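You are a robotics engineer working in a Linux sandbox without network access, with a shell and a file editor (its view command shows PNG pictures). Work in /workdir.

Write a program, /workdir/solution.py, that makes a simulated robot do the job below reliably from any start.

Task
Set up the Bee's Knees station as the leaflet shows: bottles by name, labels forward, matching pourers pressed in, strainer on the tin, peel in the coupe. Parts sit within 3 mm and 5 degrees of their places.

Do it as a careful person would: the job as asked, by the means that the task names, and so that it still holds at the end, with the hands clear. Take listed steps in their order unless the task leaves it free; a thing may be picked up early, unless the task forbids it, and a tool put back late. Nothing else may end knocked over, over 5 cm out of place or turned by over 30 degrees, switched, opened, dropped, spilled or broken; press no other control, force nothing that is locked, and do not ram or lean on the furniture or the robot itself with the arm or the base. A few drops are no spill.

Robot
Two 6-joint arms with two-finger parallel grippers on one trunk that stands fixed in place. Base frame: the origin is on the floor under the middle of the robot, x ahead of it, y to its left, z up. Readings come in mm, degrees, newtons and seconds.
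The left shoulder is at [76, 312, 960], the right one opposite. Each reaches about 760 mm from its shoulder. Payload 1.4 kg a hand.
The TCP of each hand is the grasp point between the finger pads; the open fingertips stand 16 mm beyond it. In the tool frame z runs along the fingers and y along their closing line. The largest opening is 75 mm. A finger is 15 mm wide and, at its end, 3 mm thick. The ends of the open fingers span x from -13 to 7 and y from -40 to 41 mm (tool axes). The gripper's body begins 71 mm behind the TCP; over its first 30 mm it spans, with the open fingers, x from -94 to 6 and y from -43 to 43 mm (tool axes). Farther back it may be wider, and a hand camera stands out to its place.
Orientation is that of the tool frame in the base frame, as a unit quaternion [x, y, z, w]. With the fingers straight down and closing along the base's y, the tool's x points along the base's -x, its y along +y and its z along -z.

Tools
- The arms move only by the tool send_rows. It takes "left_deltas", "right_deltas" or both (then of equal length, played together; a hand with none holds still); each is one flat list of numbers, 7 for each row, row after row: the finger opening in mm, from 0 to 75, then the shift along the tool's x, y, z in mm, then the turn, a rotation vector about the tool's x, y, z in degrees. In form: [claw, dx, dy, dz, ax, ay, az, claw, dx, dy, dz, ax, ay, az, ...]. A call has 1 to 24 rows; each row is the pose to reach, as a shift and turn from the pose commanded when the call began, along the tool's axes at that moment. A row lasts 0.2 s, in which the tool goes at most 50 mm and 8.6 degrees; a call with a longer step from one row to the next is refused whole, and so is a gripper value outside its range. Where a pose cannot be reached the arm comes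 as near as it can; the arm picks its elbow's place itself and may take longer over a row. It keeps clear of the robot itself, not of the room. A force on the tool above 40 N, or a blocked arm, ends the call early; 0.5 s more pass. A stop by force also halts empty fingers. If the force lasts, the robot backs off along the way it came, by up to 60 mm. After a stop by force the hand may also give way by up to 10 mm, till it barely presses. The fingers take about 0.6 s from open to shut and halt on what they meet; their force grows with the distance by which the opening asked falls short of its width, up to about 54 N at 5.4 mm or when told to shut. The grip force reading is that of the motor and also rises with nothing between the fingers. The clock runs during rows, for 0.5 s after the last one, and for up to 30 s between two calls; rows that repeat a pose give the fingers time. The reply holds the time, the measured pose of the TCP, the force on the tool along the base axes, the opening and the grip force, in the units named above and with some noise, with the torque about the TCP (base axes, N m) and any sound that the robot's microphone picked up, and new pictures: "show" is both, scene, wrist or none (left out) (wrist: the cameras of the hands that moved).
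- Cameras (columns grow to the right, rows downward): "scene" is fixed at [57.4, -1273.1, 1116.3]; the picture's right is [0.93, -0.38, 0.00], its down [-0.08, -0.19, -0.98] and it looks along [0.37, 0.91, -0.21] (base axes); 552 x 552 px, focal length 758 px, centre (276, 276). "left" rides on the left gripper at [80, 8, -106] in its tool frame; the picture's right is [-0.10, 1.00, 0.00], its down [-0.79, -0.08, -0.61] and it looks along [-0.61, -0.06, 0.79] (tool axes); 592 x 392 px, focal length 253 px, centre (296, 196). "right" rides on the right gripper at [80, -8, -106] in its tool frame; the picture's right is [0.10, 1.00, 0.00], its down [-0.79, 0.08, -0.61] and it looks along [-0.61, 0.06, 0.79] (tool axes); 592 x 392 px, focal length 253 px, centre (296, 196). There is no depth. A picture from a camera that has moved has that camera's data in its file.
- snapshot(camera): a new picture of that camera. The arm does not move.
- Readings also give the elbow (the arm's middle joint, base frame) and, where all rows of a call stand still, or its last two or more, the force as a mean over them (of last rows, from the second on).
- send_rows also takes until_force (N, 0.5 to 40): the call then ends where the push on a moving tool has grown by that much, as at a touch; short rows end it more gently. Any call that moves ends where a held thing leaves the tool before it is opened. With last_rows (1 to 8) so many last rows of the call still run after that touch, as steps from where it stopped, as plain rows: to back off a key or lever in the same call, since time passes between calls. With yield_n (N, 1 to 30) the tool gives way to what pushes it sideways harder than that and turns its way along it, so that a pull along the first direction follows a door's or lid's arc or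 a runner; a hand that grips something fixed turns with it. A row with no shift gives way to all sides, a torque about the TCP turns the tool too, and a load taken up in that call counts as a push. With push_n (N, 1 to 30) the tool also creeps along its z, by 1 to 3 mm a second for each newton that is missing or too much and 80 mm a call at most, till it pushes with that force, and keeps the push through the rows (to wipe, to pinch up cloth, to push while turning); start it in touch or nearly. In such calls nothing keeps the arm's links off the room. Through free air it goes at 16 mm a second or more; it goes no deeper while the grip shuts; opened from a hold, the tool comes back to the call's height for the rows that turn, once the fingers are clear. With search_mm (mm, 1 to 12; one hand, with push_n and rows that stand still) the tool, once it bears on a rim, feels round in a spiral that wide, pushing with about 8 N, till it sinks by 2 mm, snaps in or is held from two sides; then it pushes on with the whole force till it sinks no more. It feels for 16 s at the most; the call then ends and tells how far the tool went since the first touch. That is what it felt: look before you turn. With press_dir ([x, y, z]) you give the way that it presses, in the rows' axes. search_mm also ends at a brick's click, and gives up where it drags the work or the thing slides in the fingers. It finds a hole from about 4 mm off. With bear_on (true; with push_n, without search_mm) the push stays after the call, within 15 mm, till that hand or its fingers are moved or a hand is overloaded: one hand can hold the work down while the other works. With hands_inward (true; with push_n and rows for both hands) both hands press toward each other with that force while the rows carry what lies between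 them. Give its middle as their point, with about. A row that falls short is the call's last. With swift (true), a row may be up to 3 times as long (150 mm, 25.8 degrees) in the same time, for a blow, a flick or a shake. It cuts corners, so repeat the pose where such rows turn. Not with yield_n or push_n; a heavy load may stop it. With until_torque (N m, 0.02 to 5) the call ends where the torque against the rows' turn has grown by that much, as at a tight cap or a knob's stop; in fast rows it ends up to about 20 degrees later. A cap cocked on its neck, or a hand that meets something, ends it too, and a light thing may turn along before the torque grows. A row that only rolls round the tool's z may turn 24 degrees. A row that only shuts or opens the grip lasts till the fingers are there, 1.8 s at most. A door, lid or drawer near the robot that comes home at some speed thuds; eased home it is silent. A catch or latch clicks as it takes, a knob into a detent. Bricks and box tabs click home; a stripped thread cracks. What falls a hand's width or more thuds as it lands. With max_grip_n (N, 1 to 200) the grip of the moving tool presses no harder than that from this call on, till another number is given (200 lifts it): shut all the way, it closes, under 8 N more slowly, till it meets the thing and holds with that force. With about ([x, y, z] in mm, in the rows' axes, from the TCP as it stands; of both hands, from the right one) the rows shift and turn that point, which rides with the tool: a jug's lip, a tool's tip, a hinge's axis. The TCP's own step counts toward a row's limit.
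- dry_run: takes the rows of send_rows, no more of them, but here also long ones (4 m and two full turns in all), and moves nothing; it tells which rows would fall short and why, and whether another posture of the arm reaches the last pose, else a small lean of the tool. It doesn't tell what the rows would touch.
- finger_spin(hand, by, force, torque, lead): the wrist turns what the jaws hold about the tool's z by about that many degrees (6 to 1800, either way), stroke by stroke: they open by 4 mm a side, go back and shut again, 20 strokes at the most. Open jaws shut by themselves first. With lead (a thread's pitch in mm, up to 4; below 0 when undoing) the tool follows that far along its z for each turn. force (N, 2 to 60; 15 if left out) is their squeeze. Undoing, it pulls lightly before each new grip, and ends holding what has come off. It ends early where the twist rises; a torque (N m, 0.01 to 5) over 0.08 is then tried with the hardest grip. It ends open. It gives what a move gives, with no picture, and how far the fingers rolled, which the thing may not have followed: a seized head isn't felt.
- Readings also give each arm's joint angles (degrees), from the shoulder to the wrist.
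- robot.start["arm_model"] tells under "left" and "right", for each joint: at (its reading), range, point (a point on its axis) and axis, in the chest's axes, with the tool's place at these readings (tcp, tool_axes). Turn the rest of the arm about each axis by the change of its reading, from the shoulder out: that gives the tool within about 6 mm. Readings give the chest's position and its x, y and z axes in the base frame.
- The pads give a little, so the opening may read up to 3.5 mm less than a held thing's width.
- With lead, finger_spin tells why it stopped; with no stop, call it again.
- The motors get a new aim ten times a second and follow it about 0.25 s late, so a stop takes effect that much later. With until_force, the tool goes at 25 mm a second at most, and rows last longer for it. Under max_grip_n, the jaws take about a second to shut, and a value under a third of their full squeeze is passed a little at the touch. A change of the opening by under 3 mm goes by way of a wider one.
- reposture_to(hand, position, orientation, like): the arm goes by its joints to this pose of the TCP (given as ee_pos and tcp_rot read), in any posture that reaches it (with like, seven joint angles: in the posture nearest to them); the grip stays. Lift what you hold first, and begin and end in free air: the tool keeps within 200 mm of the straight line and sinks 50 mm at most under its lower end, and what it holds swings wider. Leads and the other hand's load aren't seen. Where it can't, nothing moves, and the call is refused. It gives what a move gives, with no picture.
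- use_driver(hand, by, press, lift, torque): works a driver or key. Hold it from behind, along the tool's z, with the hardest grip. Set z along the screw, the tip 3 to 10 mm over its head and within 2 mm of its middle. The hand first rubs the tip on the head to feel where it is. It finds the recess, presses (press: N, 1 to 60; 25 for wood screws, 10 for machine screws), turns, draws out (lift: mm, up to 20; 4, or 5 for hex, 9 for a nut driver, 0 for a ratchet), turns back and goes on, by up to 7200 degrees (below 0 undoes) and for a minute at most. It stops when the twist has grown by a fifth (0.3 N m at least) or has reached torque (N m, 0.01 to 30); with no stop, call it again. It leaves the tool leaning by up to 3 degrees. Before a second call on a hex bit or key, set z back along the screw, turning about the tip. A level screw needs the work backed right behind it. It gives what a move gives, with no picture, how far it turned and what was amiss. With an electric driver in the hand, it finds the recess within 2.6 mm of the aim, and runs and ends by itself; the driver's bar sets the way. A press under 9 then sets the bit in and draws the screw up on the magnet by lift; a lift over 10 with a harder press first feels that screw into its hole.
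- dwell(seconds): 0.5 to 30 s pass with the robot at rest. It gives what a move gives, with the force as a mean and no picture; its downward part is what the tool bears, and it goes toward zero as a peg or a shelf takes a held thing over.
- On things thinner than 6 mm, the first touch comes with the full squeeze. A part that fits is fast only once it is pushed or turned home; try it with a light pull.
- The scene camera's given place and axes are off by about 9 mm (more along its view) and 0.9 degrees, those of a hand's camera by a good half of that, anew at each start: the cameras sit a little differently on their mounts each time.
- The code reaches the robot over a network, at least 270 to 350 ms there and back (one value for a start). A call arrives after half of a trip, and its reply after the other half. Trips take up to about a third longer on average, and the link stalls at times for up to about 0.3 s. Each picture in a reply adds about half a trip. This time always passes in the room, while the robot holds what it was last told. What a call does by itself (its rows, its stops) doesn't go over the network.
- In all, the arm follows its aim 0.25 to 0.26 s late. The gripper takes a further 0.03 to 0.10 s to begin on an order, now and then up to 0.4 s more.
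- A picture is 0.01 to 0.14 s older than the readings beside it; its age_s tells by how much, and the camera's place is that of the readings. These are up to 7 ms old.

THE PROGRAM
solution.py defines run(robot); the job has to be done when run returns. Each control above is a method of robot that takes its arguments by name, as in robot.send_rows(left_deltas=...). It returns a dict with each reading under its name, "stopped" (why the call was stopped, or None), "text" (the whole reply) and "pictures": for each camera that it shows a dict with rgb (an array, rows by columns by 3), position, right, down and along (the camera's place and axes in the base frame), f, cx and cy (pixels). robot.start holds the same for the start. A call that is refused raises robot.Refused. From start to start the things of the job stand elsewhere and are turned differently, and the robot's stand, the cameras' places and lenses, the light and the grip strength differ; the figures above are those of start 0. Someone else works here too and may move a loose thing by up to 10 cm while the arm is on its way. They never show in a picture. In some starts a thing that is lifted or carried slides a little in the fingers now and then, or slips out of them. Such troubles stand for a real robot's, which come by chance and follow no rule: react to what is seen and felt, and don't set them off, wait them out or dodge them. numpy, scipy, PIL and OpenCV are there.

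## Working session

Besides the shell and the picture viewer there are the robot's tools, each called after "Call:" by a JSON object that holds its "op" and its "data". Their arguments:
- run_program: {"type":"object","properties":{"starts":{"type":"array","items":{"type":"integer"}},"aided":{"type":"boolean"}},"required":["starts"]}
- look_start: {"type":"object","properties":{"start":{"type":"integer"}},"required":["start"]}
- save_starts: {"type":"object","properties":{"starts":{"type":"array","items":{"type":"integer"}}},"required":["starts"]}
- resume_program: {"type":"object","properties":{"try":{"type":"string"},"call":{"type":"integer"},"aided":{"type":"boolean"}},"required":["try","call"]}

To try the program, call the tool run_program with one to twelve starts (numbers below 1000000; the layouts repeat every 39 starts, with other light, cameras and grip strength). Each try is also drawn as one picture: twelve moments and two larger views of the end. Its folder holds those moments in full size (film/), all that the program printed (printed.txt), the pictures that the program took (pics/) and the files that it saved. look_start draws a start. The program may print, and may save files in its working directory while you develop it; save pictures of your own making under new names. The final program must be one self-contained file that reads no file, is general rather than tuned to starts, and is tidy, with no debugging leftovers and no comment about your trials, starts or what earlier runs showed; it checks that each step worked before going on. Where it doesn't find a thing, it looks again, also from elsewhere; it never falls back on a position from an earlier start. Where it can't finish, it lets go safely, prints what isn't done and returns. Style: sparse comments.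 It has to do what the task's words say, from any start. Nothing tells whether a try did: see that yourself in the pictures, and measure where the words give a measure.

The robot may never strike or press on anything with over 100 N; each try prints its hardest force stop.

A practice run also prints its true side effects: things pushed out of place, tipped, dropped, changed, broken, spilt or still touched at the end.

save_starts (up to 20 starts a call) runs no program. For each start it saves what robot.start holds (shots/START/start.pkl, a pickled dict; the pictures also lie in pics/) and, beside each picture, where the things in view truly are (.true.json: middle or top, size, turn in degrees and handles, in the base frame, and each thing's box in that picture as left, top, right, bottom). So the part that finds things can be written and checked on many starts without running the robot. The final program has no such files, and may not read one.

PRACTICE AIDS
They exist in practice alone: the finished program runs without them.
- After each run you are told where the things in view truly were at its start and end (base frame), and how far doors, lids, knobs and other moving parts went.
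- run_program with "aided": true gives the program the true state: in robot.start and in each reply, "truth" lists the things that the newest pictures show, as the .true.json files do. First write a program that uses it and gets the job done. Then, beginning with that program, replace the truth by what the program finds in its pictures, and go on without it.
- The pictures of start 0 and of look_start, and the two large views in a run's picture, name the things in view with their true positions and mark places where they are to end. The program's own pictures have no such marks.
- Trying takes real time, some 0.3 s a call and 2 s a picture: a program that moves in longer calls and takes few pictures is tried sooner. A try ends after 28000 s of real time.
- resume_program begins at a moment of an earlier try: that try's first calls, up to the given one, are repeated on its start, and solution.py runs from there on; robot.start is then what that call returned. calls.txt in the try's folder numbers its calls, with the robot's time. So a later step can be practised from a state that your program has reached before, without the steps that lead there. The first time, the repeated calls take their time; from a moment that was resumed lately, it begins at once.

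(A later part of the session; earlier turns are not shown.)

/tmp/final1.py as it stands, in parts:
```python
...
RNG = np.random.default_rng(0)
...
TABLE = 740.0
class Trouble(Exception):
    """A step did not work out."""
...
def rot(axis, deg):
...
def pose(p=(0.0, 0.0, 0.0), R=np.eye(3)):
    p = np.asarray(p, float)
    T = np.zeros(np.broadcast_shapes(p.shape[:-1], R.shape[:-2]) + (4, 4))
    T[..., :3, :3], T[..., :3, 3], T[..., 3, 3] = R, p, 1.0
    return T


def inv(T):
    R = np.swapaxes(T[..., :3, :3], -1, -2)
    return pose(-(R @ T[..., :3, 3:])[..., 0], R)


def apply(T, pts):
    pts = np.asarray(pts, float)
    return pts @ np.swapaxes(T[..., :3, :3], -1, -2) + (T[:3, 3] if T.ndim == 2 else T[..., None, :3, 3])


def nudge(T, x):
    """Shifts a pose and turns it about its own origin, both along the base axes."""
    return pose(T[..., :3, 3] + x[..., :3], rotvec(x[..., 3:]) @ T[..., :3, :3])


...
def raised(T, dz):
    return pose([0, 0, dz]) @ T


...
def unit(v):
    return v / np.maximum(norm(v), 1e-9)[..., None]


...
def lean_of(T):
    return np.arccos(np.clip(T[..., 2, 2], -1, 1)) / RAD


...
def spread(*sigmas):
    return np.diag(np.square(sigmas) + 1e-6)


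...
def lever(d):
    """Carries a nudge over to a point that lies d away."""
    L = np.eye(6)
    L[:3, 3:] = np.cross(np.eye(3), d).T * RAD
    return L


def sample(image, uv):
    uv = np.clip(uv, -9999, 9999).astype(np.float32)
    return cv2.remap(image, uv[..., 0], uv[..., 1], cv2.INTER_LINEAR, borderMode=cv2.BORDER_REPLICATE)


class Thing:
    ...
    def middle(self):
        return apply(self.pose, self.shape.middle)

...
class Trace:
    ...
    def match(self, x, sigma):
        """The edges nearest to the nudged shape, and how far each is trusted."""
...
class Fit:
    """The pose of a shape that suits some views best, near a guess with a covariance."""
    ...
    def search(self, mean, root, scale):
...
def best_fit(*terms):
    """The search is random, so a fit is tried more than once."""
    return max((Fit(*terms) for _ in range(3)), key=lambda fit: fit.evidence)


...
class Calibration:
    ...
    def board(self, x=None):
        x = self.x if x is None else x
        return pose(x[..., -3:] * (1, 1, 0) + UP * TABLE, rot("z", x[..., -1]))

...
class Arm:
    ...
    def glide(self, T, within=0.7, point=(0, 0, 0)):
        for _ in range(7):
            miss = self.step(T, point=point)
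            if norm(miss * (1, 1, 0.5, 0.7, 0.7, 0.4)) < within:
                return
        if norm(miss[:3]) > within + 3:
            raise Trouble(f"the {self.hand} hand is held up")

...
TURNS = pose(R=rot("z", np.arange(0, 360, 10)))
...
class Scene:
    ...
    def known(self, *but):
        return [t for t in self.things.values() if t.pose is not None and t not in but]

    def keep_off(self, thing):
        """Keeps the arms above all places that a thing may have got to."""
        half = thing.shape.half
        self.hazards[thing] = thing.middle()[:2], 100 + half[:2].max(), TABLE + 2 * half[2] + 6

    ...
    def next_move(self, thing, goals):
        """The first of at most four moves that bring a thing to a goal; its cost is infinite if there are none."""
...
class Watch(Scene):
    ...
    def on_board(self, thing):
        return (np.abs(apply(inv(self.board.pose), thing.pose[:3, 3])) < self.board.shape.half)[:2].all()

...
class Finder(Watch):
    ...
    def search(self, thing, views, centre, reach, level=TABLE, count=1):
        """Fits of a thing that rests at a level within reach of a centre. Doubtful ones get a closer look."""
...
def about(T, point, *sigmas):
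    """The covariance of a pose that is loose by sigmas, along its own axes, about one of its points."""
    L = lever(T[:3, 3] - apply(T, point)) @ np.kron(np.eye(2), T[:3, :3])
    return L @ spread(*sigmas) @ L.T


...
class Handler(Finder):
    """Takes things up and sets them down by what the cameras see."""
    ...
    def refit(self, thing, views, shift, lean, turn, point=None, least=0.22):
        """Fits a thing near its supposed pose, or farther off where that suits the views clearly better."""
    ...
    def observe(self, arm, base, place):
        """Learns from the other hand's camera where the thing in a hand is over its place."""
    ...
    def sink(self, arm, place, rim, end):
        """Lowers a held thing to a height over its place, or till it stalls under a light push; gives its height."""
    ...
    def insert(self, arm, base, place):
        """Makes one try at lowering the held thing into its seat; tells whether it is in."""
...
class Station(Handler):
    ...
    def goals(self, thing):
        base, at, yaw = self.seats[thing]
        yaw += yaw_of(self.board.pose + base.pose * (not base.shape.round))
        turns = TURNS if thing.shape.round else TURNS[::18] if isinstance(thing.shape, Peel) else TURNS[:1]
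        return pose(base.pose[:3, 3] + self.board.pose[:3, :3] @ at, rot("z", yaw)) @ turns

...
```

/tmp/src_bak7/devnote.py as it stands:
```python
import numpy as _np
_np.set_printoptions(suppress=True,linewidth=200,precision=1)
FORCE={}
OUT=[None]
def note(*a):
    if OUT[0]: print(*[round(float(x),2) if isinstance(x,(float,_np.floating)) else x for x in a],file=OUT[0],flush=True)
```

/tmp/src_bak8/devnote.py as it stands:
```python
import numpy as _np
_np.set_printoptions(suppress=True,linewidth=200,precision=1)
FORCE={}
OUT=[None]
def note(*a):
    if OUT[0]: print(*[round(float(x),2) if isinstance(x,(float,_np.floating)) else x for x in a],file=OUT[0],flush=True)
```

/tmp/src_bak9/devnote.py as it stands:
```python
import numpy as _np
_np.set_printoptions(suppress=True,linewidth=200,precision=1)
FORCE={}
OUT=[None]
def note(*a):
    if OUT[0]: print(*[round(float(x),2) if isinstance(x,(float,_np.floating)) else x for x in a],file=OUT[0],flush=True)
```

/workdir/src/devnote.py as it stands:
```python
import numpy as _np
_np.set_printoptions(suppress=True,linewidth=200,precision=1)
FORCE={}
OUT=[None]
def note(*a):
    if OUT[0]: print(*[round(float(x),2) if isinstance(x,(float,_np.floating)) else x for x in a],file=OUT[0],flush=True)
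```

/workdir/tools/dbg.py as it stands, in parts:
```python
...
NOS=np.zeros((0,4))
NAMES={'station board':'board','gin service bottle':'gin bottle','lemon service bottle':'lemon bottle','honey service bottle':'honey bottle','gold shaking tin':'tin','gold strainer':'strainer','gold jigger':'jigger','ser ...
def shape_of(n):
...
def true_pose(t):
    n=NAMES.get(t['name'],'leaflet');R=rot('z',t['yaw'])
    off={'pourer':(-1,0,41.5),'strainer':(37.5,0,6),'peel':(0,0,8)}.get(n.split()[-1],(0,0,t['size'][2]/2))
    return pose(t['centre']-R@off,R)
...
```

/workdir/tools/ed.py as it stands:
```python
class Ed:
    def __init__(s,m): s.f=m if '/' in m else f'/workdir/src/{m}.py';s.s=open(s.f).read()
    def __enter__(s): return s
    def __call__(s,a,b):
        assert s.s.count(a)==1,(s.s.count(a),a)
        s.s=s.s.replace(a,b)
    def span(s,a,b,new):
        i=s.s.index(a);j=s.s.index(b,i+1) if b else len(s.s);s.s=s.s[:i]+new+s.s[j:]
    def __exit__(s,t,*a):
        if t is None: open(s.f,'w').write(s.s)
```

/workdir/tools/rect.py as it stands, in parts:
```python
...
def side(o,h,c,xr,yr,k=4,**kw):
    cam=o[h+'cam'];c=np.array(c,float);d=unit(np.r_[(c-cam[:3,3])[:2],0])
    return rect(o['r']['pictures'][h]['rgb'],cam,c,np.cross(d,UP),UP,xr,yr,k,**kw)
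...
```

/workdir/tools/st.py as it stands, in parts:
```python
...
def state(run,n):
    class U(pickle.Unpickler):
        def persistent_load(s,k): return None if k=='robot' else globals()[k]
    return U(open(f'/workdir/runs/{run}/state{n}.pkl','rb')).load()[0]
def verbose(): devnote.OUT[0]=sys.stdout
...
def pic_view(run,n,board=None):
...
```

```bash
cd /workdir; python - <<'E'
import sys;sys.path.insert(0,'tools')
from ed import *
with Ed('handle') as e:
    e("""        self.refit(thing, views, 3, 2, 10, least=0.25)
        if isinstance(thing.shape, Pourer):
""","""        try:
            self.refit(thing, views, 3, 2, 10, least=0.25)
        except Trouble:
            if not (thing.shape.topples and self.on_board(thing)):
                raise
            # It may stand cocked on the rim of a pocket.
            self.refit(thing, views, 4, 7, 10, np.zeros(3), self.SURE)
        if isinstance(thing.shape, Pourer):
""")
with Ed('find') as e:
    e("""            turn = 0 if shape.round else 12 if isinstance(shape, Bottle) else 4
            for yaw in (0, 30, 60) if isinstance(shape, Bottle) else (0,):
                yield Fit(shape, guess @ pose(R=rot("z", yaw)), spread(3, 3, 0.7, 0.3, 0.3, turn), views, others)
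            return
""","""            turn, turns = (12, TURNS[:9:3]) if isinstance(shape, Bottle) else (4 * (not shape.round), TURNS[:1])
            fits = [Fit(shape, T, spread(3, 3, 0.7, 0.3, 0.3, turn), views, others) for T in guess @ turns]
            yield from fits
            if self.hazards and max(fit.quality for fit in fits) < self.SURE:
                # With a lean, one side stands on something.
                askew = about(guess, shape.outline[0].mean(0), 5, 5, 5, 8, 8, turn)
                yield from (Fit(shape, T, askew, views, others) for T in guess @ turns)
            return
""")
E
python - <<'E'
import sys;sys.path.insert(0,'/workdir/tools')
from ed import *
A='''def about(T, point, *sigmas):
    """The covariance of a pose that is loose by sigmas, along its own axes, about one of its points."""
    L = lever(T[:3, 3] - apply(T, point)) @ np.kron(np.eye(2), T[:3, :3])
    return L @ spread(*sigmas) @ L.T


'''
with Ed('handle') as e: e(A,'')
with Ed('vision') as e: e('def sample(image, uv):',A+'def sample(image, uv):')
E
sed -n 249,290p src/shapes.py; sed -n 349,386p src/shapes.py; cat src/dev.py; cat tools/build.py; cat tools/ev.py
```

```text
class Bottle(Shape):
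    bounds = ((-27, -27, 0), (27, 27, 170))
    topples, mass, squeeze = True, 0.4, 200
    HEIGHT, FACE = 170.0, 26.5
    LABEL = (17.1, 29.8, 55.3, 73.2)
    PROFILE = [(25.9, 0, 1.26), (25.9, 85, 1.26), (24.2, 97, 1.32), (20.9, 112, 1.57), (17.5, 125, 1.85),
               (15.3, 136, 2.0), (14.5, 146, 2.0), (14.5, 165, 2.0), (15.1, 167, 2.0), (15.1, 170, 2.0)]
    LIQUID = (23.9, 79.5)
    LIP = (13.4, 169.3, 1.4)
    outline, period, fronts = ring(*LIP[:2]), 90, [(0, -1, 0)]
    turned = Turned([(0, 0, 0)] + PROFILE + [(0, 170, 0)])

    def __init__(self, ink, liquid):
        """Takes the tints of the label's band and of the liquid. Faces holds the odds of each to bear the label."""
        super().__init__()
        self.ink, self.liquid, self.faces = np.array(ink), np.array(liquid), np.zeros(4)

    def edges(self, eye):
        rows = [contour(self.PROFILE, np.arange(8, 84, 5), eye),
                contour(self.PROFILE, np.arange(90, 162, 6), eye, weight=0.6),
                tube(ring(*self.LIP[:2], 20), eye, self.LIP[2], 0.8),
                crease(ring(*self.LIQUID, 32, p=1.25), eye, weight=0.4),
                crease(ring(25.0, 0.7, 32, p=1.25), eye, weight=0.4, facing=(0.1, 2))]
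        if self.faces[0] > 0.5 and unit(eye - (0, -self.FACE, 52))[1] < -0.25:
            a, low, mid, high = self.LABEL
            y, out = -self.FACE, (0, -1, 0)
            frame = strokes([(-a, y, low), (a, y, low), (a, y, high), (-a, y, high)], out, 4)
            band = strokes([(-a, y, mid), (a, y, mid)], out, 4, False)
            rows += [crease(frame, eye, weight=2.0), crease(band, eye, LIGHTER, 2.0)]
        return np.vstack(rows)

    def gap(self, p):
        x, y = np.abs(p[..., 0]) + 1e-6, np.abs(p[..., 1])
        n = np.interp(p[..., 2], (85, 130), (5, 2))
        return self.turned(np.stack([(x ** n + y ** n) ** (1 / n), 0 * x, p[..., 2]], -1))

    def grasps(self):
        heading, tilt = grid(AROUND, (0, 15, 30, 45, 55, 65, 75, 85))
        neck = pinches(heading, tilt, 147, pad=(-2, 0, 7)), 60, 30, np.abs(tilt - 45) / 90 + (tilt - 60).clip(0) / 12
        return grasp_table(neck, (from_side(AROUND[::9], 64), 72, 52, 9))


class Tin(Shape):
    bounds = ((-38, -38, 0), (38, 38, 120))
    round = topples = True
    mass, slack = 0.12, 3.0
    PROFILE = [(27.6, 0), (37.7, 120)]
    RIM = (37.4, 119.7, 0.7)
    outline = ring(*RIM[:2])
    gap = Turned([(0, 0)] + PROFILE + [(36, 120), (27, 2), (0, 2)])

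    def edges(self, eye):
        return np.vstack([contour(self.PROFILE, np.arange(5, 116, 6), eye), brim(self.outline, eye, self.RIM[2]),
                          crease(ring(*self.PROFILE[0]), eye, facing=(0.15 if eye[2] > 0 else -2, 2))])

    def grasps(self):
        heading, tilt, side = grid(AROUND, (0, 15, 30, 45, 55), (1, -1))
        rim = pinches(heading, tilt, 105, 0, 36 * side, -4.3 * side, (-5, 0, 3)), 26, 4, np.abs(tilt - 15) / 60
        return grasp_table(rim, (pinches(*grid(AROUND, (58, 65, 72)), 58), 75, 69, 1.5),
                           (from_side(AROUND, 45), 75, 64, 4), (pinches(*grid(AROUND, (120, 130, 140)), 20), 75, 60, 5))


class Jigger(Shape):
    bounds = ((-24, -24, 0), (24, 24, 93))
    round = topples = True
    mass, squeeze = 0.06, 12
    PROFILE = [(20.0, 0), (9.5, 35), (8.3, 42), (23.3, 92)]
    RIM = (23.1, 92.3, 0.45)
    outline = ring(*RIM[:2], 24)
    gap = Turned([(0, 0)] + PROFILE + [(22, 92), (8, 44), (0, 44)])

    def edges(self, eye):
        body = np.vstack([contour(self.PROFILE, np.r_[3:33:4, 46:90:4], eye),
                          crease(ring(*self.PROFILE[0], 24), eye, facing=(-0.1, 2))])
        return np.vstack([past_disc(body, eye, *self.RIM[:2]), brim(self.outline, eye, self.RIM[2])])

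    def grasps(self):
        heading, tilt = grid(AROUND, (0, 15, 30, 45, 55, 65))
        rim = pinches(heading, tilt, 80, pad=(-2, 0, 6)), 70, 46, np.abs(tilt - 25) / 90
        return grasp_table(rim, (from_side(AROUND, 40, np.r_[-110:-69:10, 70:111:10], (-1, 0, 12)), 50, 23, 4))
# development helpers: logging of views, truth and notes
import pickle,time,os,sys,traceback
import devnote
class Spy:
    def __init__(s,robot):
        s.r=robot;s.start=robot.start;s.Refused=robot.Refused;s.n=0;s.truth={};s.calls=[];s.see(robot.start)
    def see(s,r):
        for t in r.get('truth') or []: s.truth[t['name']]=dict(t,n=s.n)
        for h in ('left','right'): devnote.FORCE[h]=r.get(h+'_wrist_force')
        for p in (r.get('pictures') or {}).values(): p['n']=s.n;p['truth']=dict(s.truth)
    def __getattr__(s,k):
        def f(**kw):
            r=getattr(s.r,k)(**kw);s.n+=1;s.see(r)
            s.calls.append((s.n,k,kw,{a:b for a,b in r.items() if a not in('pictures','text')}))
            odd={a:b for a,b in r.items() if a not in s.start and 'mean force' not in a and 'joints allow' not in a and a not in('text','truth','stopped','taken','stops so far')}
            if odd or r.get('stopped'): note('  REPLY',s.n,r.get('stopped'),odd)
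            return r
        return f
VIEWS=[];JOINTS=[]
def _patch():
    old=Watch.register
    def register(self,arm,shot):
        picture=shot.picture;devnote.OUT[0].write('%d'%picture['n'])
        v=old(self,arm,shot);cv2.imwrite('view%d.png'%picture['n'],v.rgb[:,:,::-1]);v.n=picture['n'];v.hand=arm.hand
        VIEWS[:]=[d for d in VIEWS if d['n']!=v.n]
        VIEWS.append(dict(n=v.n,gains=picture['gains'],f=v.f,centre=v.centre,hand=arm.hand,pose=v.pose,cov=v.cov,spheres=v.spheres,open=np.packbits(v.open),shot=tuple(shot[:6]),truth=picture['truth'],on_board=v.on_board,
            est={t.name:t.pose for t in self.known()},held=[a.held and a.held.name for a in self.arms],tools=[a.tool() for a in self.arms],widths=[a.width for a in self.arms]))
        return v
    Watch.register=register
    old_read=Arm.read
    def read(self,reply):
        old_read(self,reply);JOINTS.append([self.robot.n,self.hand,self.q,self.command,self.load])
    Arm.read=read
    old_send=Arm.send
    def send(self,*a,**k):
        try: return old_send(self,*a,**k)
        finally: JOINTS[-1][3]=self.command
    Arm.send=send
    old_bring=Station.bring
    def bring(self,thing,*a):
        note('CHECKPOINT',checkpoint(self),thing.name)
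        if STOP and thing.name==STOP: raise SystemError('stop')
        return old_bring(self,thing,*a)
    Station.bring=bring
    old_init=Scene.__init__
    def init(self,*a): old_init(self,*a);LIVE.append(self)
    Scene.__init__=init
LIVE=[]
def checkpoint(st):
    spy=st.arms[0].robot
    class P(pickle.Pickler):
        def persistent_id(s,o): return 'robot' if o is spy else o.__name__ if isinstance(o,type) and globals().get(o.__name__) is o else None
    P(open('state%d.pkl'%spy.n,'wb')).dump((st,spy.truth));return spy.n
RESUME=STOP=None;Grasp.__new__.__defaults__=(0.,)
def resume(spy):
    run,n=RESUME
    class U(pickle.Unpickler):
        def persistent_load(s,k): return spy if k=='robot' else globals()[k]
    st,spy.truth=U(open(f'/workdir/runs/{run}/state{n}.pkl','rb')).load();spy.n=n;LIVE.append(st)
    for t in st.things.values(): t.shape.skin_points=None
    for a in st.arms:
        for k,v in dict(trail=np.zeros((0,6)),sounds='',near=None,grasp=None,source=None,dropped=None,casts=[]).items(): a.__dict__.setdefault(k,v)
    for t in st.things.values():
        for k,v in Thing('',None).__dict__.items(): t.__dict__.setdefault(k,v)
        if isinstance(t.shape,Board): t.shape=Board()
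    if 'done' not in st.__dict__:
        todo=st.__dict__.pop('todo');st.hazards={};st.done=[st.things[n] for n in st.ORDER if n not in todo]
        st.seats={st.things[n]:(st.things[st.seats[n][0]],*st.seats[n][1:]) for n in st.ORDER}
        for t in st.done: t.fast='pourer' in t.name
    after_resume(st)
def after_resume(st): st.carry_on();st.withdraw()
_patch()
def run(robot):
    devnote.OUT[0]=open('notes.txt','w');spy=Spy(robot);t0=time.time()
    try: resume(spy) if RESUME else main(spy)
    except Exception:
        note('CRASH',[(f.name,f.lineno) for f in traceback.extract_tb(sys.exc_info()[2])],repr(sys.exc_info()[1]));LIVE and note('END',checkpoint(LIVE[0]));print(traceback.format_exc()[-90:])
    else: LIVE and note('END',checkpoint(LIVE[0]))
    pickle.dump((VIEWS,spy.calls),open('log.pkl','wb'))
    pickle.dump(JOINTS,open('joints.pkl','wb'))
    print('real',round(time.time()-t0),'cpu',round(time.process_time()),'calls',spy.n,'pics',len(VIEWS))
# build.py final | build.py dev [extra.py ...]
import sys,re,os
mods=[m for m in 'geo shapes vision body arm scene watch find handle station'.split() if os.path.exists(f'/workdir/src/{m}.py')]
final=sys.argv[1]=='final';out=[]
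for m in mods:
    s=open(f'/workdir/src/{m}.py').read()
    s=re.sub(r'^from (%s) import \*\n'%'|'.join(mods),'',s,flags=re.M)
    if final: s=re.sub(r'^(from devnote import \*| *note\(.*)\n','',s,flags=re.M)
    if final: s=s.replace('except Trouble as trouble:','except Trouble:')
    out.append(s.strip('\n'))
s='\n\n\n'.join(out)+'\n'
if not final:
    s='import os,sys;os.environ["OPENBLAS_NUM_THREADS"]="1";sys.path.insert(0,"/workdir/src")\n'+s.replace('def run(robot)','def main(robot)')+open('/workdir/src/dev.py').read()
    for f in sys.argv[2:]: s+='\n'+open(f).read()
open('/workdir/solution.py','w').write(s);compile(s,'solution.py','exec');print(len(s.split('\n')),'lines')
# ev.py runprefix [-v]: one line of events per start
import sys,glob,re,pickle,numpy as np
sys.path.insert(0,'/workdir/tools')
from dbg import *
def short(n): n=n.split();return n[0][:2]+(n[1][0].upper() if len(n)>1 and n[1] in('bottle','pourer') else '')
def final(run):
    try: D,calls=pickle.load(open(run+'/log.pkl','rb'))
    except Exception: return ''
    tr={}
    for c in calls:
        for t in c[3].get('truth') or []: tr[NAMES.get(t['name'])]=t
    if 'board' not in tr: return ''
    B=true_pose(tr['board']);y=tr['board']['yaw'];o=[]
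    G={'strainer':(-95,-50,120,180),'peel':(95,-50,81,0)}
    for x,b,p,t in zip(Board.COLUMNS,('gin','lemon','honey'),('green','yellow','orange'),('tin','jigger','coupe')):
        G[b+' bottle']=x,56,10,0;G[p+' pourer']=x,56,162,0;G[t]=x,-50,10,0
    for n,g in G.items():
        s=shape_of(n);d=apply(true_pose(tr[n]),s.middle)-apply(B@pose(g[:3],rot('z',g[3])),s.middle)+UP;a=0 if s.round else wrap(tr[n]['yaw']-y-g[3],180 if n=='peel' else 360)
        if norm(d)>2.2 or abs(a)>2.5 or (n!='peel' and tr[n].get('tilt',0)>1): o.append('%s:%.1f/%d/%d'%(short(n),norm(d),a,tr[n].get('tilt',0)) if norm(d)<30 else short(n)+':-')
    return ' FINAL '+' '.join(o)
for run in sorted(glob.glob(f'/workdir/runs/{sys.argv[1]}*')):
    out=[]
    for l in open(run+'/notes.txt'):
        l=re.sub(r'^\d+','',l).strip();w=None
        if l.startswith('CHECKPOINT'): w='|%s@%s'%(short(l.split(None,2)[2]),l.split()[1])
        elif l.startswith('MOVE'): w=('L' if ' left ' in l else 'R')+str(round(180-float(l.split('] ')[1].split()[0])))
        elif l.startswith(('TROUBLE','again','REFIND','DOUBT','CRASH','STOPPED','SET DOWN','barred')): w='<'+re.sub(r'the |\[.*','',l)[:60 if not l.startswith('CRASH') else 400]+'>' if not l.startswith('CRASH') else l
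        elif l.startswith('FAR'): w='F'
        elif l.startswith('REPLY') and 'snap' not in l and "None {'stops so" not in l: w='<'+l[6:70]+'>'
        if w and (not out or w!=out[-1] or len(w)<5): out.append(w)
    print(run.split('start')[-1]+':',' '.join(out)[:int(sys.argv[2]) if len(sys.argv)>2 else 1100]+final(run))
```

```bash
cd /workdir; cat > /tmp/a2.py <<'E'
import sys;sys.path.insert(0,'/workdir/tools')
from st import *
import st as S
s=state('035_start0',sorted(int(f.split('state')[1][:-4]) for f in glob.glob('/workdir/runs/035_start0/state*.pkl'))[-1])
s.board.pose=pose([480,-45,740],rot('z',-90))
for t in s.seats: t.pose=s.goals(t)[0]
s.things['peel'].pose=s.things['dish'].pose
for a in s.arms: a.held=None
run='046_start1014'
def pv(n):
    v=pic_view(run,n);b=s.board
    L=lever(b.pose[:3,3]-v.pose[:3,3]);Sg=L@spread(6,6,6,3,3,3)@L.T
    fit=max((best_fit(b.shape,b.pose,Sg,[v],s.known(b)) for _ in range(3)),key=lambda f:f.evidence)
    v.pose=b.pose@inv(fit.pose)@v.pose;v.q=fit.quality;L=lever(v.pose[:3,3]-b.pose[:3,3]);v.cov=L@fit.cov@L.T
    return v
V={n:pv(n) for n in (1350,1355,1362,1365,1368,1371,1375,1378,1381)}
print({n:round(float(v.q),2) for n,v in V.items()})
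c=s.things['coupe'];verbose()
for k in range(5):
    c.pose=s.goals(c)[0]
    try: s.refit(c,[V[n] for n in (1350,1355,1362)],3,2,10,least=.25);print('first ok',lean_of(c.pose))
    except Trouble:
        try: s.refit(c,[V[n] for n in (1350,1355,1362)],4,7,10,np.zeros(3),s.SURE);print('second',lean_of(c.pose),c.middle())
        except Trouble: print('none')
m=s.next_move(c,s.goals(c));print(m.cost,m.arm.hand,m.place[:3,3])
c.pose=s.goals(c)[0];s.keep_off(c);centre=c.middle();c.pose=None
def no(*a): raise Trouble('x')
s.nearest_arm=no
for level in (TABLE,TABLE+24,TABLE+10):
    print(level,[(f.pose[:3,3],lean_of(f.pose)) for f in s.search(c,[V[n] for n in V if n>1362],centre,(190,190),level)])
E
python /tmp/a2.py 2>&1 | awk '/search/ && ++n>6 && $0!~/q 0.[3-9]/ {next} {print}' | cut -c1-170
```

```text
{1350: 0.35, 1355: 0.59, 1362: 0.73, 1365: 0.59, 1368: 0.67, 1371: 0.58, 1375: 0.84, 1378: 0.68, 1381: 0.67}
  refit coupe 305.0 0.15 0.15 [1.78 1.63 4.97 0.92 1.55 0.  ] far 2.43
  FAR 0.38 0.3 [  1.85   2.4    9.77   4.92 -11.65   0.01]
first ok 12.648770173766477
  refit coupe 309.5 0.15 0.13 [1.33 1.58 4.89 0.95 0.4  0.  ] far 2.39
  FAR 0.37 0.28 [  1.72   2.35   9.61   4.79 -11.55   0.  ]
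first ok 12.50905897800453
  refit coupe 301.0 0.16 0.15 [ 1.72  1.82  5.03  0.86  1.61 -0.  ] far 2.08
  FAR 0.33 0.27 [-2.8   1.61  9.87  4.62 -7.98 -0.  ]
first ok 9.222253734127753
  refit coupe 304.5 0.16 0.15 [2.65 1.7  4.29 0.79 0.56 0.  ] far 1.78
  FAR 0.34 0.28 [-2.31  0.95  9.56  3.87 -8.44  0.04]
first ok 9.28486171580943
  refit coupe 304.0 0.15 0.13 [2.38 1.63 4.19 0.86 0.34 0.  ] far 2.43
  FAR 0.4 0.3 [  1.06   1.38   9.27   4.11 -11.13   0.03]
first ok 11.867323467837178
 plan coupe cost 0.06 0.03 0.03
0.06282633606103094 right [ 430. -140.  750.]
  search coupe [ 490.56 -220.28  746.35] 0.18 8.61 q 0.14 0.11 36.74 395.5 4
  search coupe [ 490.49 -220.01  746.27] 0.17 8.48 q 0.13 0.11 37.11 396.0 4
  search coupe [ 616.02 -125.19  739.42] -0.01 4.44 q 0.12 0.08 19.3 233.0 3
  search coupe [609.08 -16.4  740.11] 0.0 0.06 q 0.09 0.08 17.61 278.5 3
  search coupe [ 610.53 -159.95  743.59] 0.08 3.95 q 0.12 0.11 19.68 216.0 3
  search coupe [344.24 -91.32 740.47] -0.01 2.77 q 0.1 0.1 25.96 428.0 4
740.0 []
  search coupe [ 432.7  -139.17  757.82] -0.61 13.22 q 0.42 0.36 122.81 430.0 4
764.0 [(array([ 432.7 , -139.17,  757.82]), np.float64(13.222580221366073))]
  search coupe [ 432.69 -139.15  757.54] -0.59 13.22 q 0.42 0.36 121.65 430.0 4
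750.0 [(array([ 432.69, -139.15,  757.54]), np.float64(13.22298338636168))]
```

```bash
cd /workdir; grep -n "depth" src/shapes.py; python - <<'E'
import glob,re,collections,numpy as np
D=collections.defaultdict(list)
for f in sorted(glob.glob('/workdir/runs/03[1-5]*/notes.txt')+glob.glob('/workdir/runs/042*/notes.txt')):
    cur=None;n=0
    for l in open(f):
        l=re.sub(r'^\d+','',l)
        if l.startswith('MOVE'):
            w=l.split();cur=w[2] if w[2] in('bottle','pourer') else w[1]
            z=float(l.split('to [')[1].split(']')[0].split()[2]);cur+=' table' if z<745 else ''
        if l.startswith('  slid'): n=0
        if l.startswith('   step'): n+=1
        if l.startswith(' down'): D[cur].append((float(l.split()[1]),n))
for k,v in D.items():
    v=np.array(v);print(k,len(v),np.percentile(v[:,0],[5,50,75]).round(1),np.sort(v[:,0])[-10:].round(1),'steps',np.percentile(v[:,1],[0,10,50,90]))
E
```

```text
144:    approach, lift, hover, depth = 60.0, 32.0, 22.0, 14.0
293:    approach, lift, hover, depth = 80.0, 34.0, 26.0, 18.0
414:    hover, depth, slack = 18.0, 10.0, 3.2
459:    approach, lift, hover, depth = 80.0, 70.0, 58.0, 0.0
bottle 189 [-0.9 -0.2  0.2] [0.5 0.5 0.5 0.5 0.5 0.5 0.6 0.6 0.6 0.7] steps [ 7.  10.  15.  49.4]
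pourer 202 [0.1 5.1 7. ] [8.3 8.4 8.4 8.4 8.4 8.4 8.4 8.4 8.4 8.4] steps [  4.   8.  12. 169.]
tin 58 [-0.4  0.1  0.4] [0.4 0.4 0.4 0.4 0.5 0.6 3.1 7.6 8.4 8.6] steps [  9.   10.   15.  231.3]
strainer table 8 [-3.   0.6  1.4] [-3.1 -2.8 -1.6  0.3  0.9  1.4  1.5  2. ] steps [229.  233.9 266.5 299.6]
strainer 125 [-0.   0.5  1.2] [13.2 13.4 13.8 13.8 13.9 14.1 14.4 14.7 14.7 16.4] steps [ 5.  10.  15.  20.6]
jigger 59 [-1.6 -0.7 -0.4] [ 0.   0.3  0.3  0.3  0.4  0.4 11.5 12.8 13.3 13.8] steps [  8.   10.   14.  296.4]
coupe 76 [-1.   0.1 11.3] [12.9 13.2 13.3 13.3 13.6 13.8 13.8 14.1 14.2 14.3] steps [ 8.  10.5 16.  26. ]
peel 20 [0.3 0.7 1.3] [0.8 0.9 1.  1.1 1.3 1.4 1.7 2.1 3.2 3.6] steps [  6.    6.9   9.5 380.6]
bottle table 39 [-1.7 -0.   1.5] [1.7 1.7 1.8 2.  2.  2.4 2.6 3.  3.5 3.6] steps [10.  11.8 14.  32.8]
tin table 3 [0.4 0.5 0.5] [0.4 0.5 0.5] steps [ 14.   53.2 210.  246. ]
```

```bash
cd /workdir; cat > /tmp/a3.py <<'E'
import sys;sys.path.insert(0,'/workdir/tools')
from st import *
import re
hp=[];cv=[]
for f in sorted(glob.glob('/workdir/runs/03[1-5]*/notes.txt')+glob.glob('/workdir/runs/042*/notes.txt')):
    cur=None;ev=[];n=0
    for l in open(f):
        m=re.match(r'^(\d+)  look',l)
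        if m: n=int(m[1]);k=0
        l=re.sub(r'^\d+','',l)
        if l.startswith('MOVE'):
            w=l.split();cur=w[2] if w[2] in('bottle','pourer') else w[1];mv=l
            z=float(l.split('to [')[1].split(']')[0].split()[2])
        if l.startswith(' down'):
            if cur=='pourer' and z<850: hp.append(float(l.split()[1]))
            if cur=='coupe': ev.append((n,float(l.split()[1]),mv))
    if not ev: continue
    D,calls=pickle.load(open(f.replace('notes.txt','log.pkl'),'rb'))
    for n,h,mv in ev:
        d=[d for d in D if d['n']==n][0]
        if 'station board' not in d['truth']: continue
        goal=apply(true_pose(d['truth']['station board']),(95,-50,10));o=[]
        for c in calls[n:n+8]:
            t=[t for t in c[3].get('truth') or [] if 'coupe' in t['name']]
            if t and t[0]['centre'][2]>=822: last=t[0]
        i=0 if ' left' in mv else 1
        eg=apply(d['est']['board'],(95,-50,10));side=unit((d['tools'][i][:3,3]-eg)[:2])
        e=(np.array(last['centre'])-goal)[:2]
        cv.append((h,*e,e@side,last['tilt'],i))
        if h>1.5: print(f.split('/')[-2],n,'down',h,'true off',e.round(1),'radial',round(e@side,1),'tilt',last['tilt'],mv.split()[2],side.round(1))
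cv=np.array(cv);print(np.sort(hp)[-8:],len(hp));print(cv.mean(0),cv.std(0),len(cv));print(cv[cv[:,0]<1.5].mean(0),cv[cv[:,0]<1.5].std(0))
E
python /tmp/a3.py
```

```text
032_start1 1329 down 12.89 true off [ 1.3 -0.1] radial 0.4 tilt 1 left [0.4 0.9]
032_start25 1100 down 13.59 true off [-1.3  0.1] radial 1.3 tilt 0 left [-1.  -0.2]
032_start3 1117 down 11.5 true off [ 2.3 -1.1] radial -2.6 tilt 1 left [-0.8  0.5]
032_start30 1315 down 12.59 true off [0. 2.] radial -0.4 tilt 0 left [-1.  -0.2]
033_start23 1109 down 9.56 true off [0. 0.] radial 0.0 tilt 1 left [-0.9  0.4]
033_start27 1191 down 11.22 true off [ 1.7 -1.3] radial -1.4 tilt 1 left [-1.  -0.2]
034_start29 1170 down 14.13 true off [-1.  2.] radial 1.7 tilt 1 left [-0.9  0.4]
034_start38 1184 down 12.27 true off [0.7 1.7] radial -1.0 tilt 0 left [-1.  -0.2]
035_start0 1316 down 5.97 true off [1. 0.] radial -1.0 tilt 1 left [-1.  -0.2]
035_start10 1197 down 14.18 true off [-2.7  1.2] radial 2.7 tilt 1 left [-1.  0.]
035_start10 1221 down 13.8 true off [-1.7  2.2] radial 1.7 tilt 0 left [-1. -0.]
035_start10 1258 down 13.26 true off [-2.7  1.2] radial 2.7 tilt 0 left [-1.  0.]
035_start18 1205 down 13.23 true off [-1.3  1.7] radial 1.8 tilt 1 left [-1.   0.3]
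035_start21 1270 down 12.75 true off [0.7 0.7] radial -0.8 tilt 0 left [-1.  -0.2]
035_start9 1242 down 11.84 true off [ 1.3 -0.8] radial -1.4 tilt 1 left [-1.   0.2]
035_start9 1267 down 14.3 true off [-0.7  1.2] radial 0.9 tilt 0 left [-1.   0.1]
035_start9 1291 down 12.15 true off [0.3 1.2] radial -0.1 tilt 1 left [-1.   0.1]
042_start66 1322 down 12.6 true off [ 1.7 -1.3] radial -1.3 tilt 1 left [-1.  -0.2]
042_start74 1267 down 13.8 true off [-2.7 -1.7] radial 3.1 tilt 0 left [-1.  -0.3]
042_start74 1296 down 13.33 true off [-1.7  1.3] radial 1.2 tilt 0 left [-0.9 -0.3]
042_start75 1124 down 12.15 true off [0.3 1.2] radial -0.5 tilt 0 left [-1.  -0.2]
042_start77 1152 down 11.95 true off [ 0.7 -1.3] radial -0.3 tilt 1 left [-1.  -0.2]
[-3.13 -3.04 -2.32 -0.97  0.14  0.36  0.43  0.52] 8
[ 3.41 -0.1   0.33  0.16  0.36  0.01] [5.84 1.18 0.99 1.21 0.48 0.11] 76
[-0.26 -0.06  0.28  0.1   0.28  0.02] [0.53 1.02 0.87 1.05 0.45 0.13]
```

```bash
cd /workdir; python - <<'E'
import sys;sys.path.insert(0,'tools')
from ed import *
with Ed('handle') as e:
    e("self.sink(arm, place, shape.depth, end) < max(shape.depth - 6, 4)","self.sink(arm, place, shape.depth, end) < end + 3.5")
E
sed -i '/^c=s.things/,$d' /tmp/a2.py; cat >> /tmp/a2.py <<'E'
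c=s.things['coupe'];vs=[V[n] for n in (1350,1355,1362)]
for k in range(24):
    T=nudge(s.goals(c)[0],RNG.normal((0,0,6,0,0,0),(1,1,2,.7,.7,0)));o=[]
    for a in ((3,2,10,None,.25),(4,7,10,np.zeros(3),.25)):
        c.pose=T
        try: s.refit(c,vs,*a);o.append((round(lean_of(c.pose),1),round(Fit(c.shape,c.pose,spread(.1,.1,.1,.1,.1,.1),vs,s.known(c)).quality,2)))
        except Trouble: o.append(None)
    print(str(o).replace('np.float64',''),end=' ')
E
python /tmp/a2.py
```

```text
{1350: 0.35, 1355: 0.59, 1362: 0.73, 1365: 0.59, 1368: 0.67, 1371: 0.58, 1375: 0.84, 1378: 0.68, 1381: 0.67}
[((9.3), (0.33)), ((12.7), (0.4))] [((12.5), (0.4)), ((12.7), (0.39))] [((9.3), (0.33)), ((12.7), (0.4))] [((12.6), (0.41)), ((12.9), (0.39))] [((9.2), (0.32)), ((12.7), (0.39))] [((5.2), (0.26)), ((12.7), (0.39))] [((12.8), (0.38)), ((12.8), (0.4))] [((12.7), (0.4)), ((12.7), (0.4))] [None, ((13.2), (0.38))] [((12.4), (0.39)), ((12.2), (0.38))] [((12.8), (0.4)), ((12.8), (0.4))] [None, ((12.4), (0.4))] [((12.7), (0.38)), ((12.7), (0.4))] [((11.9), (0.4)), ((12.6), (0.37))] [((9.1), (0.35)), ((12.3), (0.39))] [None, ((12.7), (0.39))] [((9.4), (0.35)), ((12.8), (0.4))] [None, ((12.7), (0.4))] [((10.5), (0.34)), ((12.3), (0.4))] [((12.2), (0.4)), ((12.2), (0.39))] [((12.2), (0.41)), ((12.4), (0.39))] [None, ((12.6), (0.37))] [((6.7), (0.28)), ((12.6), (0.39))] [((12.7), (0.38)), ((12.7), (0.37))] 
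```

```bash
cd /workdir; python - <<'E'
import sys;sys.path.insert(0,'tools')
from ed import *
with Ed('handle') as e:
    e("""        try:
            self.refit(thing, views, 3, 2, 10, least=0.25)
        except Trouble:
            if not (thing.shape.topples and self.on_board(thing)):
                raise
            # It may stand cocked on the rim of a pocket.
            self.refit(thing, views, 4, 7, 10, np.zeros(3), self.SURE)
""","""        pocketed = thing.shape.topples and self.on_board(thing)
        quality = self.refit(thing, views, 3, 2, 10, least=0.0 if pocketed else 0.25)
        if pocketed and (quality < 0.25 or 4 < lean_of(thing.pose) < 45):
            # It may stand cocked on the rim of a pocket.
            self.refit(thing, views, 4, 7, 10, np.zeros(3), 0.27)
""")
    e("""        thing.pose = fit.pose

    def find_spout""","""        thing.pose = fit.pose
        return fit.quality

    def find_spout""")
    e('"""Fits a thing near its supposed pose, or farther off where that suits the views clearly better."""','"""Fits a thing near its supposed pose, or farther off where that is clearly better; gives the quality."""')
E
cat > /tmp/xcock.py <<'E'
# practice only: let go of a few things a little off, just over the pocket's rim, to try the recovery
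_ins=Handler.insert;_did=set()
def _insert(self,arm,base,place):
    t=arm.held
    if t.name in _did or t.name not in('honey bottle','tin','jigger','coupe') or base is not self.board: return _ins(self,arm,base,place)
    _did.add(t.name)
    arm.glide(raised(place,t.shape.hover)@inv(arm.hold),2.0,arm.hold[:3,3]);self.observe(arm,base,place)
    a=(arm.q.sum()*1000)%6.283;d=3.0*np.array([np.cos(a),np.sin(a),0]);note('TROUBLE COCK',t.name,d)
    off=pose(d)@place
    arm.glide(raised(off,20)@inv(arm.hold),1.2,arm.hold[:3,3]);self.sink(arm,off,14.,11.)
    return True
Handler.insert=_insert
E
python tools/build.py dev /tmp/xcock.py
```

```text
2391 lines
```

Call:
{"op": "run_program", "data": {"starts": [1014,1016,1018,1020,1023,1026], "aided": true}}

```text
start 1014: the program ran to its end; ended at 3115 s after 1684 calls; force stops 0; side effects: none; picture: runs/047_start1014/film.png
truly, at the start (base frame, mm): station board middle [480.0, -45.0, 752.0], turned -90.0 degrees; gin service bottle middle [663.0, 230.0, 825.0], turned -99.0 degrees; lemon service bottle middle [571.0, 263.0, 825.0], turned 102.0 degrees; honey service bottle middle [546.0, 166.0, 825.0], turned 88.0 degrees; gold shaking tin middle [691.0, -406.0, 800.0], turned -167.0 degrees; gold strainer middle [477.0, -365.0, 746.0], turned -180.0 degrees; gold jigger middle [565.0, 383.0, 786.0], turned 145.0 degrees; service coupe middle [449.0, 294.0, 799.0], turned 175.0 degrees; lemon peel curl middle [420.0, -489.0, 752.0], turned -67.0 degrees; green pourer middle [502.0, -263.0, 788.0], turned -85.0 degrees; yellow pourer middle [432.0, -269.0, 788.0], turned -85.0 degrees; orange pourer middle [572.0, -257.0, 788.0], turned -85.0 degrees; sugar lump middle [430.0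, 593.0, 752.0], turned -75.0 degrees; sugar lump middle [430.0, 627.0, 752.0], turned -105.0 degrees; sugar dish middle [430.0, 610.0, 744.0], turned -90.0 degrees; peel dish middle [421.0, -488.0, 744.0], turned -87.0 degrees
truly, at the end (base frame, mm): station board middle [480.0, -45.0, 752.0], turned -90.0 degrees; gin service bottle middle [535.0, 51.0, 834.0], turned -90.0 degrees; lemon service bottle middle [536.0, -44.0, 834.0], turned -90.0 degrees; honey service bottle middle [536.0, -140.0, 834.0], turned -91.0 degrees; gold shaking tin middle [430.0, 50.0, 809.0], turned -112.0 degrees; gold strainer middle [431.0, 88.0, 865.0], turned 90.0 degrees; gold jigger middle [432.0, -45.0, 795.0], turned -166.0 degrees; service coupe middle [431.0, -139.0, 808.0], turned 70.0 degrees; lemon peel curl middle [432.0, -139.0, 829.0], turned 91.0 degrees; green pourer middle [535.0, 52.0, 943.0], turned -89.0 degrees; yellow pourer middle [536.0, -43.0, 943.0], turned -88.0 degrees; orange pourer middle [536.0, -139.0, 943.0], turned -88.0 degrees; peel dish middle [421.0, -488.0, 744.0], turned -87.0 degrees
The station is set up.
real 1674 cpu 142 calls 1684 pics 287

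start 1016: the program ran to its end; ended at 3591 s after 1873 calls; force stops 0; side effects: none; picture: runs/047_start1016/film.png
truly, at the start (base frame, mm): station board middle [505.0, 0.0, 752.0], turned -90.0 degrees; gin service bottle middle [623.0, 299.0, 825.0], turned 5.0 degrees; lemon service bottle middle [514.0, 387.0, 825.0], turned -91.0 degrees; honey service bottle middle [482.0, 208.0, 825.0], turned 7.0 degrees; gold shaking tin middle [619.0, -361.0, 800.0], turned -93.0 degrees; gold strainer middle [477.0, -315.0, 746.0], turned -180.0 degrees; gold jigger middle [409.0, 237.0, 786.0], turned 82.0 degrees; service coupe middle [422.0, 327.0, 799.0], turned 88.0 degrees; lemon peel curl middle [493.0, -437.0, 752.0], turned -89.0 degrees; green pourer middle [505.0, -213.0, 788.0], turned -96.0 degrees; yellow pourer middle [370.0, -219.0, 782.0], turned 26.0 degrees; orange pourer middle [575.0, -220.0, 788.0], turned -96.0 degrees; peel dish middle [495.0, -437.0, 744.0], turned -109.0 degrees; cobbler cap middle [430.0, -730.0, 752.0], turned -90.0 degrees; pourer holder middle [505.0, -214.0, 752.0], turned -96.0 degrees; station leaflet middle [734.0, 0.0, 873.0], turned -90.0 degrees
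truly, at the end (base frame, mm): station board middle [505.0, 0.0, 752.0], turned -90.0 degrees; gin service bottle middle [562.0, 94.0, 834.0], turned -90.0 degrees; lemon service bottle middle [561.0, -1.0, 834.0], turned -90.0 degrees; honey service bottle middle [560.0, -94.0, 834.0], turned -90.0 degrees; gold shaking tin middle [454.0, 94.0, 809.0], turned -45.0 degrees; gold strainer middle [454.0, 131.0, 865.0], turned 90.0 degrees; gold jigger middle [455.0, 0.0, 795.0], turned -163.0 degrees; service coupe middle [481.0, -65.0, 816.0], turned 90.0 degrees; lemon peel curl middle [493.0, -437.0, 752.0], turned -89.0 degrees; green pourer middle [562.0, 95.0, 943.0], turned -91.0 degrees; yellow pourer middle [561.0, 0.0, 943.0], turned -90.0 degrees; orange pourer middle [560.0, -93.0, 943.0], turned -88.0 degrees; sugar lump middle [430.0, 677.0, 752.0], turned -105.0 degrees; sugar dish middle [430.0, 660.0, 744.0], turned -90.0 degrees
Stopped: the coupe is not to be found.
Not in place: coupe, peel.
real 1976 cpu 219 calls 1873 pics 361

start 1018: the program ran to its end; ended at 3749 s after 1974 calls; force stops 0; side effects: none; picture: runs/047_start1018/film.png
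truly, at the start (base frame, mm): station board middle [412.0, -6.0, 752.0], turned -91.0 degrees; gin service bottle middle [520.0, 302.0, 825.0], turned 13.0 degrees; lemon service bottle middle [601.0, 407.0, 825.0], turned 120.0 degrees; honey service bottle middle [419.0, 264.0, 825.0], turned 134.0 degrees; gold shaking tin middle [518.0, -332.0, 800.0], turned -76.0 degrees; gold strainer middle [370.0, -310.0, 746.0], turned 179.0 degrees; gold jigger middle [294.0, 229.0, 786.0], turned 52.0 degrees; service coupe middle [393.0, 423.0, 799.0], turned 0.0 degrees; lemon peel curl middle [431.0, -433.0, 752.0], turned -76.0 degrees; green pourer middle [421.0, -213.0, 788.0], turned -89.0 degrees; yellow pourer middle [351.0, -213.0, 788.0], turned -89.0 degrees; orange pourer middle [491.0, -212.0, 788.0], turned -89.0 degrees; peel dish middle [433.0, -432.0, 744.0], turned -96.0 degrees; pourer holder middle [421.0, -213.0, 752.0], turned -89.0 degrees; cobbler cap middle [330.0, -730.0, 752.0], turned -90.0 degrees; cobbler tin middle [420.0, -780.0, 795.0], turned -90.0 degrees
truly, at the end (base frame, mm): station board middle [412.0, -6.0, 752.0], turned -91.0 degrees; gin service bottle middle [468.0, 88.0, 834.0], turned -91.0 degrees; lemon service bottle middle [468.0, -7.0, 834.0], turned -90.0 degrees; honey service bottle middle [467.0, -103.0, 834.0], turned -90.0 degrees; gold shaking tin middle [363.0, 88.0, 809.0], turned -8.0 degrees; gold strainer middle [363.0, 126.0, 865.0], turned 89.0 degrees; gold jigger middle [362.0, -5.0, 795.0], turned 154.0 degrees; service coupe middle [360.0, -99.0, 808.0], turned -119.0 degrees; lemon peel curl middle [361.0, -100.0, 829.0], turned 89.0 degrees; green pourer middle [468.0, 89.0, 943.0], turned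 -91.0 degrees; yellow pourer middle [468.0, -6.0, 943.0], turned -89.0 degrees; orange pourer middle [467.0, -102.0, 943.0], turned -90.0 degrees; peel dish middle [433.0, -432.0, 744.0], turned -96.0 degrees; cobbler cap middle [330.0, -730.0, 752.0], turned -90.0 degrees
The station is set up.
real 2086 cpu 195 calls 1974 pics 351

start 1020: the program ran to its end; ended at 3897 s after 2074 calls; force stops 0; side effects: none; picture: runs/047_start1020/film.png
truly, at the start (base frame, mm): station board middle [439.0, -5.0, 752.0], turned -93.0 degrees; gin service bottle middle [593.0, 284.0, 825.0], turned 28.0 degrees; lemon service bottle middle [577.0, 386.0, 825.0], turned 23.0 degrees; honey service bottle middle [465.0, 199.0, 825.0], turned -120.0 degrees; gold shaking tin middle [664.0, -305.0, 800.0], turned -105.0 degrees; gold strainer middle [438.0, -311.0, 746.0], turned -177.0 degrees; gold jigger middle [357.0, 258.0, 786.0], turned 120.0 degrees; service coupe middle [382.0, 379.0, 799.0], turned 32.0 degrees; lemon peel curl middle [436.0, -430.0, 752.0], turned -75.0 degrees; green pourer middle [450.0, -209.0, 788.0], turned -90.0 degrees; yellow pourer middle [318.0, -238.0, 782.0], turned -106.0 degrees; orange pourer middle [520.0, -209.0, 788.0], turned -90.0 degrees; pourer holder middle [450.0, -210.0, 752.0], turned -90.0 degrees; station leaflet middle [657.0, -1.0, 873.0], turned -90.0 degrees; peel dish middle [438.0, -430.0, 744.0], turned -95.0 degrees
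truly, at the end (base frame, mm): station board middle [439.0, -5.0, 752.0], turned -93.0 degrees; gin service bottle middle [500.0, 87.0, 834.0], turned -92.0 degrees; lemon service bottle middle [495.0, -8.0, 834.0], turned -92.0 degrees; honey service bottle middle [489.0, -102.0, 834.0], turned -92.0 degrees; gold shaking tin middle [393.0, 91.0, 809.0], turned -66.0 degrees; gold strainer middle [395.0, 128.0, 865.0], turned 87.0 degrees; gold jigger middle [433.0, -323.0, 762.0], turned -19.0 degrees; service coupe middle [382.0, 379.0, 799.0], turned 32.0 degrees; green pourer middle [500.0, 88.0, 943.0], turned -93.0 degrees; yellow pourer middle [495.0, -7.0, 943.0], turned -91.0 degrees; orange pourer middle [489.0, -101.0, 943.0], turned -91.0 degrees; sugar lump middle [380.0, 643.0, 752.0], turned -75.0 degrees; sugar lump middle [380.0, 677.0, 752.0], turned -105.0 degrees; sugar dish middle [380.0, 660.0, 744.0], turned -90.0 degrees; peel dish middle [438.0, -430.0, 744.0], turned -95.0 degrees; cobbler cap middle [380.0, -730.0, 752.0], turned -90.0 degrees
Stopped: the jigger slipped out of the fingers.
Not in place: jigger, coupe, peel.
real 2179 cpu 184 calls 2074 pics 368

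start 1023: the program ran to its end; ended at 3025 s after 1600 calls; force stops 0; side effects: none; picture: runs/047_start1023/film.png
truly, at the start (base frame, mm): station board middle [360.0, -59.0, 752.0], turned -92.0 degrees; gin service bottle middle [531.0, 286.0, 825.0], turned 66.0 degrees; lemon service bottle middle [284.0, 258.0, 825.0], turned 1.0 degrees; honey service bottle middle [394.0, 197.0, 825.0], turned -66.0 degrees; gold shaking tin middle [517.0, -418.0, 800.0], turned -89.0 degrees; gold strainer middle [368.0, -354.0, 746.0], turned 178.0 degrees; gold jigger middle [305.0, 155.0, 786.0], turned 60.0 degrees; service coupe middle [305.0, 384.0, 799.0], turned 9.0 degrees; lemon peel curl middle [384.0, -482.0, 752.0], turned -79.0 degrees; green pourer middle [350.0, -259.0, 788.0], turned -90.0 degrees; orange pourer middle [420.0, -259.0, 788.0], turned -90.0 degrees; pourer holder middle [350.0, -260.0, 752.0], turned -90.0 degrees; station leaflet middle [584.0, -50.0, 873.0], turned -90.0 degrees; peel dish middle [386.0, -481.0, 744.0], turned -99.0 degrees
truly, at the end (base frame, mm): station board middle [360.0, -59.0, 752.0], turned -92.0 degrees; gin service bottle middle [420.0, 34.0, 834.0], turned -92.0 degrees; lemon service bottle middle [416.0, -60.0, 834.0], turned -91.0 degrees; honey service bottle middle [412.0, -154.0, 834.0], turned -92.0 degrees; gold shaking tin middle [311.0, 37.0, 809.0], turned -22.0 degrees; gold strainer middle [313.0, 75.0, 865.0], turned 88.0 degrees; gold jigger middle [309.0, -58.0, 795.0], turned 1.0 degrees; service coupe middle [309.0, -152.0, 808.0], turned -174.0 degrees; lemon peel curl middle [307.0, -152.0, 829.0], turned 88.0 degrees; green pourer middle [420.0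, 34.0, 943.0], turned -92.0 degrees; yellow pourer middle [416.0, -59.0, 943.0], turned -91.0 degrees; orange pourer middle [412.0, -153.0, 943.0], turned -92.0 degrees; peel dish middle [386.0, -481.0, 744.0], turned -99.0 degrees; fountain finial middle [360.0, 690.0, 756.0], turned -90.0 degrees; ice guard middle [470.0, 660.0, 796.0], turned -90.0 degrees; cobbler cap middle [280.0, -780.0, 752.0], turned -90.0 degrees
The station is set up.
real 1636 cpu 169 calls 1600 pics 284

start 1026: the program ran to its end; ended at 3705 s after 2017 calls; force stops 0; side effects: bk coupe on the floor; picture: runs/047_start1026/film.png
truly, at the start (base frame, mm): station board middle [498.0, -26.0, 752.0], turned -90.0 degrees; gin service bottle middle [767.0, 213.0, 825.0], turned 71.0 degrees; lemon service bottle middle [548.0, 323.0, 825.0], turned -147.0 degrees; honey service bottle middle [570.0, 180.0, 825.0], turned -163.0 degrees; gold shaking tin middle [666.0, -437.0, 800.0], turned 153.0 degrees; gold strainer middle [474.0, -357.0, 746.0], turned 180.0 degrees; gold jigger middle [454.0, 215.0, 786.0], turned 161.0 degrees; service coupe middle [418.0, 321.0, 799.0], turned -61.0 degrees; lemon peel curl middle [481.0, -475.0, 752.0], turned -76.0 degrees; green pourer middle [489.0, -251.0, 788.0], turned -100.0 degrees; yellow pourer middle [420.0, -239.0, 788.0], turned -100.0 degrees; orange pourer middle [558.0, -263.0, 788.0], turned -100.0 degrees; peel dish middle [483.0, -475.0, 744.0], turned -96.0 degrees; pourer holder middle [489.0, -252.0, 752.0], turned -100.0 degrees; cobbler cap middle [430.0, -780.0, 752.0], turned -90.0 degrees
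truly, at the end (base frame, mm): station board middle [498.0, -26.0, 752.0], turned -90.0 degrees; gin service bottle middle [555.0, 69.0, 834.0], turned -90.0 degrees; lemon service bottle middle [553.0, -27.0, 834.0], turned -90.0 degrees; honey service bottle middle [553.0, -121.0, 834.0], turned -89.0 degrees; gold shaking tin middle [448.0, 67.0, 809.0], turned -148.0 degrees; gold strainer middle [450.0, 104.0, 865.0], turned 89.0 degrees; gold jigger middle [448.0, -26.0, 795.0], turned 152.0 degrees; service coupe middle [543.0, -175.0, 40.0], turned -91.0 degrees; lemon peel curl middle [481.0, -475.0, 752.0], turned -76.0 degrees; green pourer middle [555.0, 70.0, 943.0], turned -92.0 degrees; yellow pourer middle [553.0, -26.0, 943.0], turned -90.0 degrees; orange pourer middle [553.0, -120.0, 943.0], turned -88.0 degrees; sugar lump middle [430.0, 593.0, 752.0], turned -75.0 degrees; sugar lump middle [430.0, 627.0, 752.0], turned -105.0 degrees; sugar dish middle [430.0, 610.0, 744.0], turned -90.0 degrees; peel dish middle [483.0, -475.0, 744.0], turned -96.0 degrees
Stopped: the coupe is not to be found.
Not in place: coupe, peel.
real 2082 cpu 225 calls 2017 pics 388
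```

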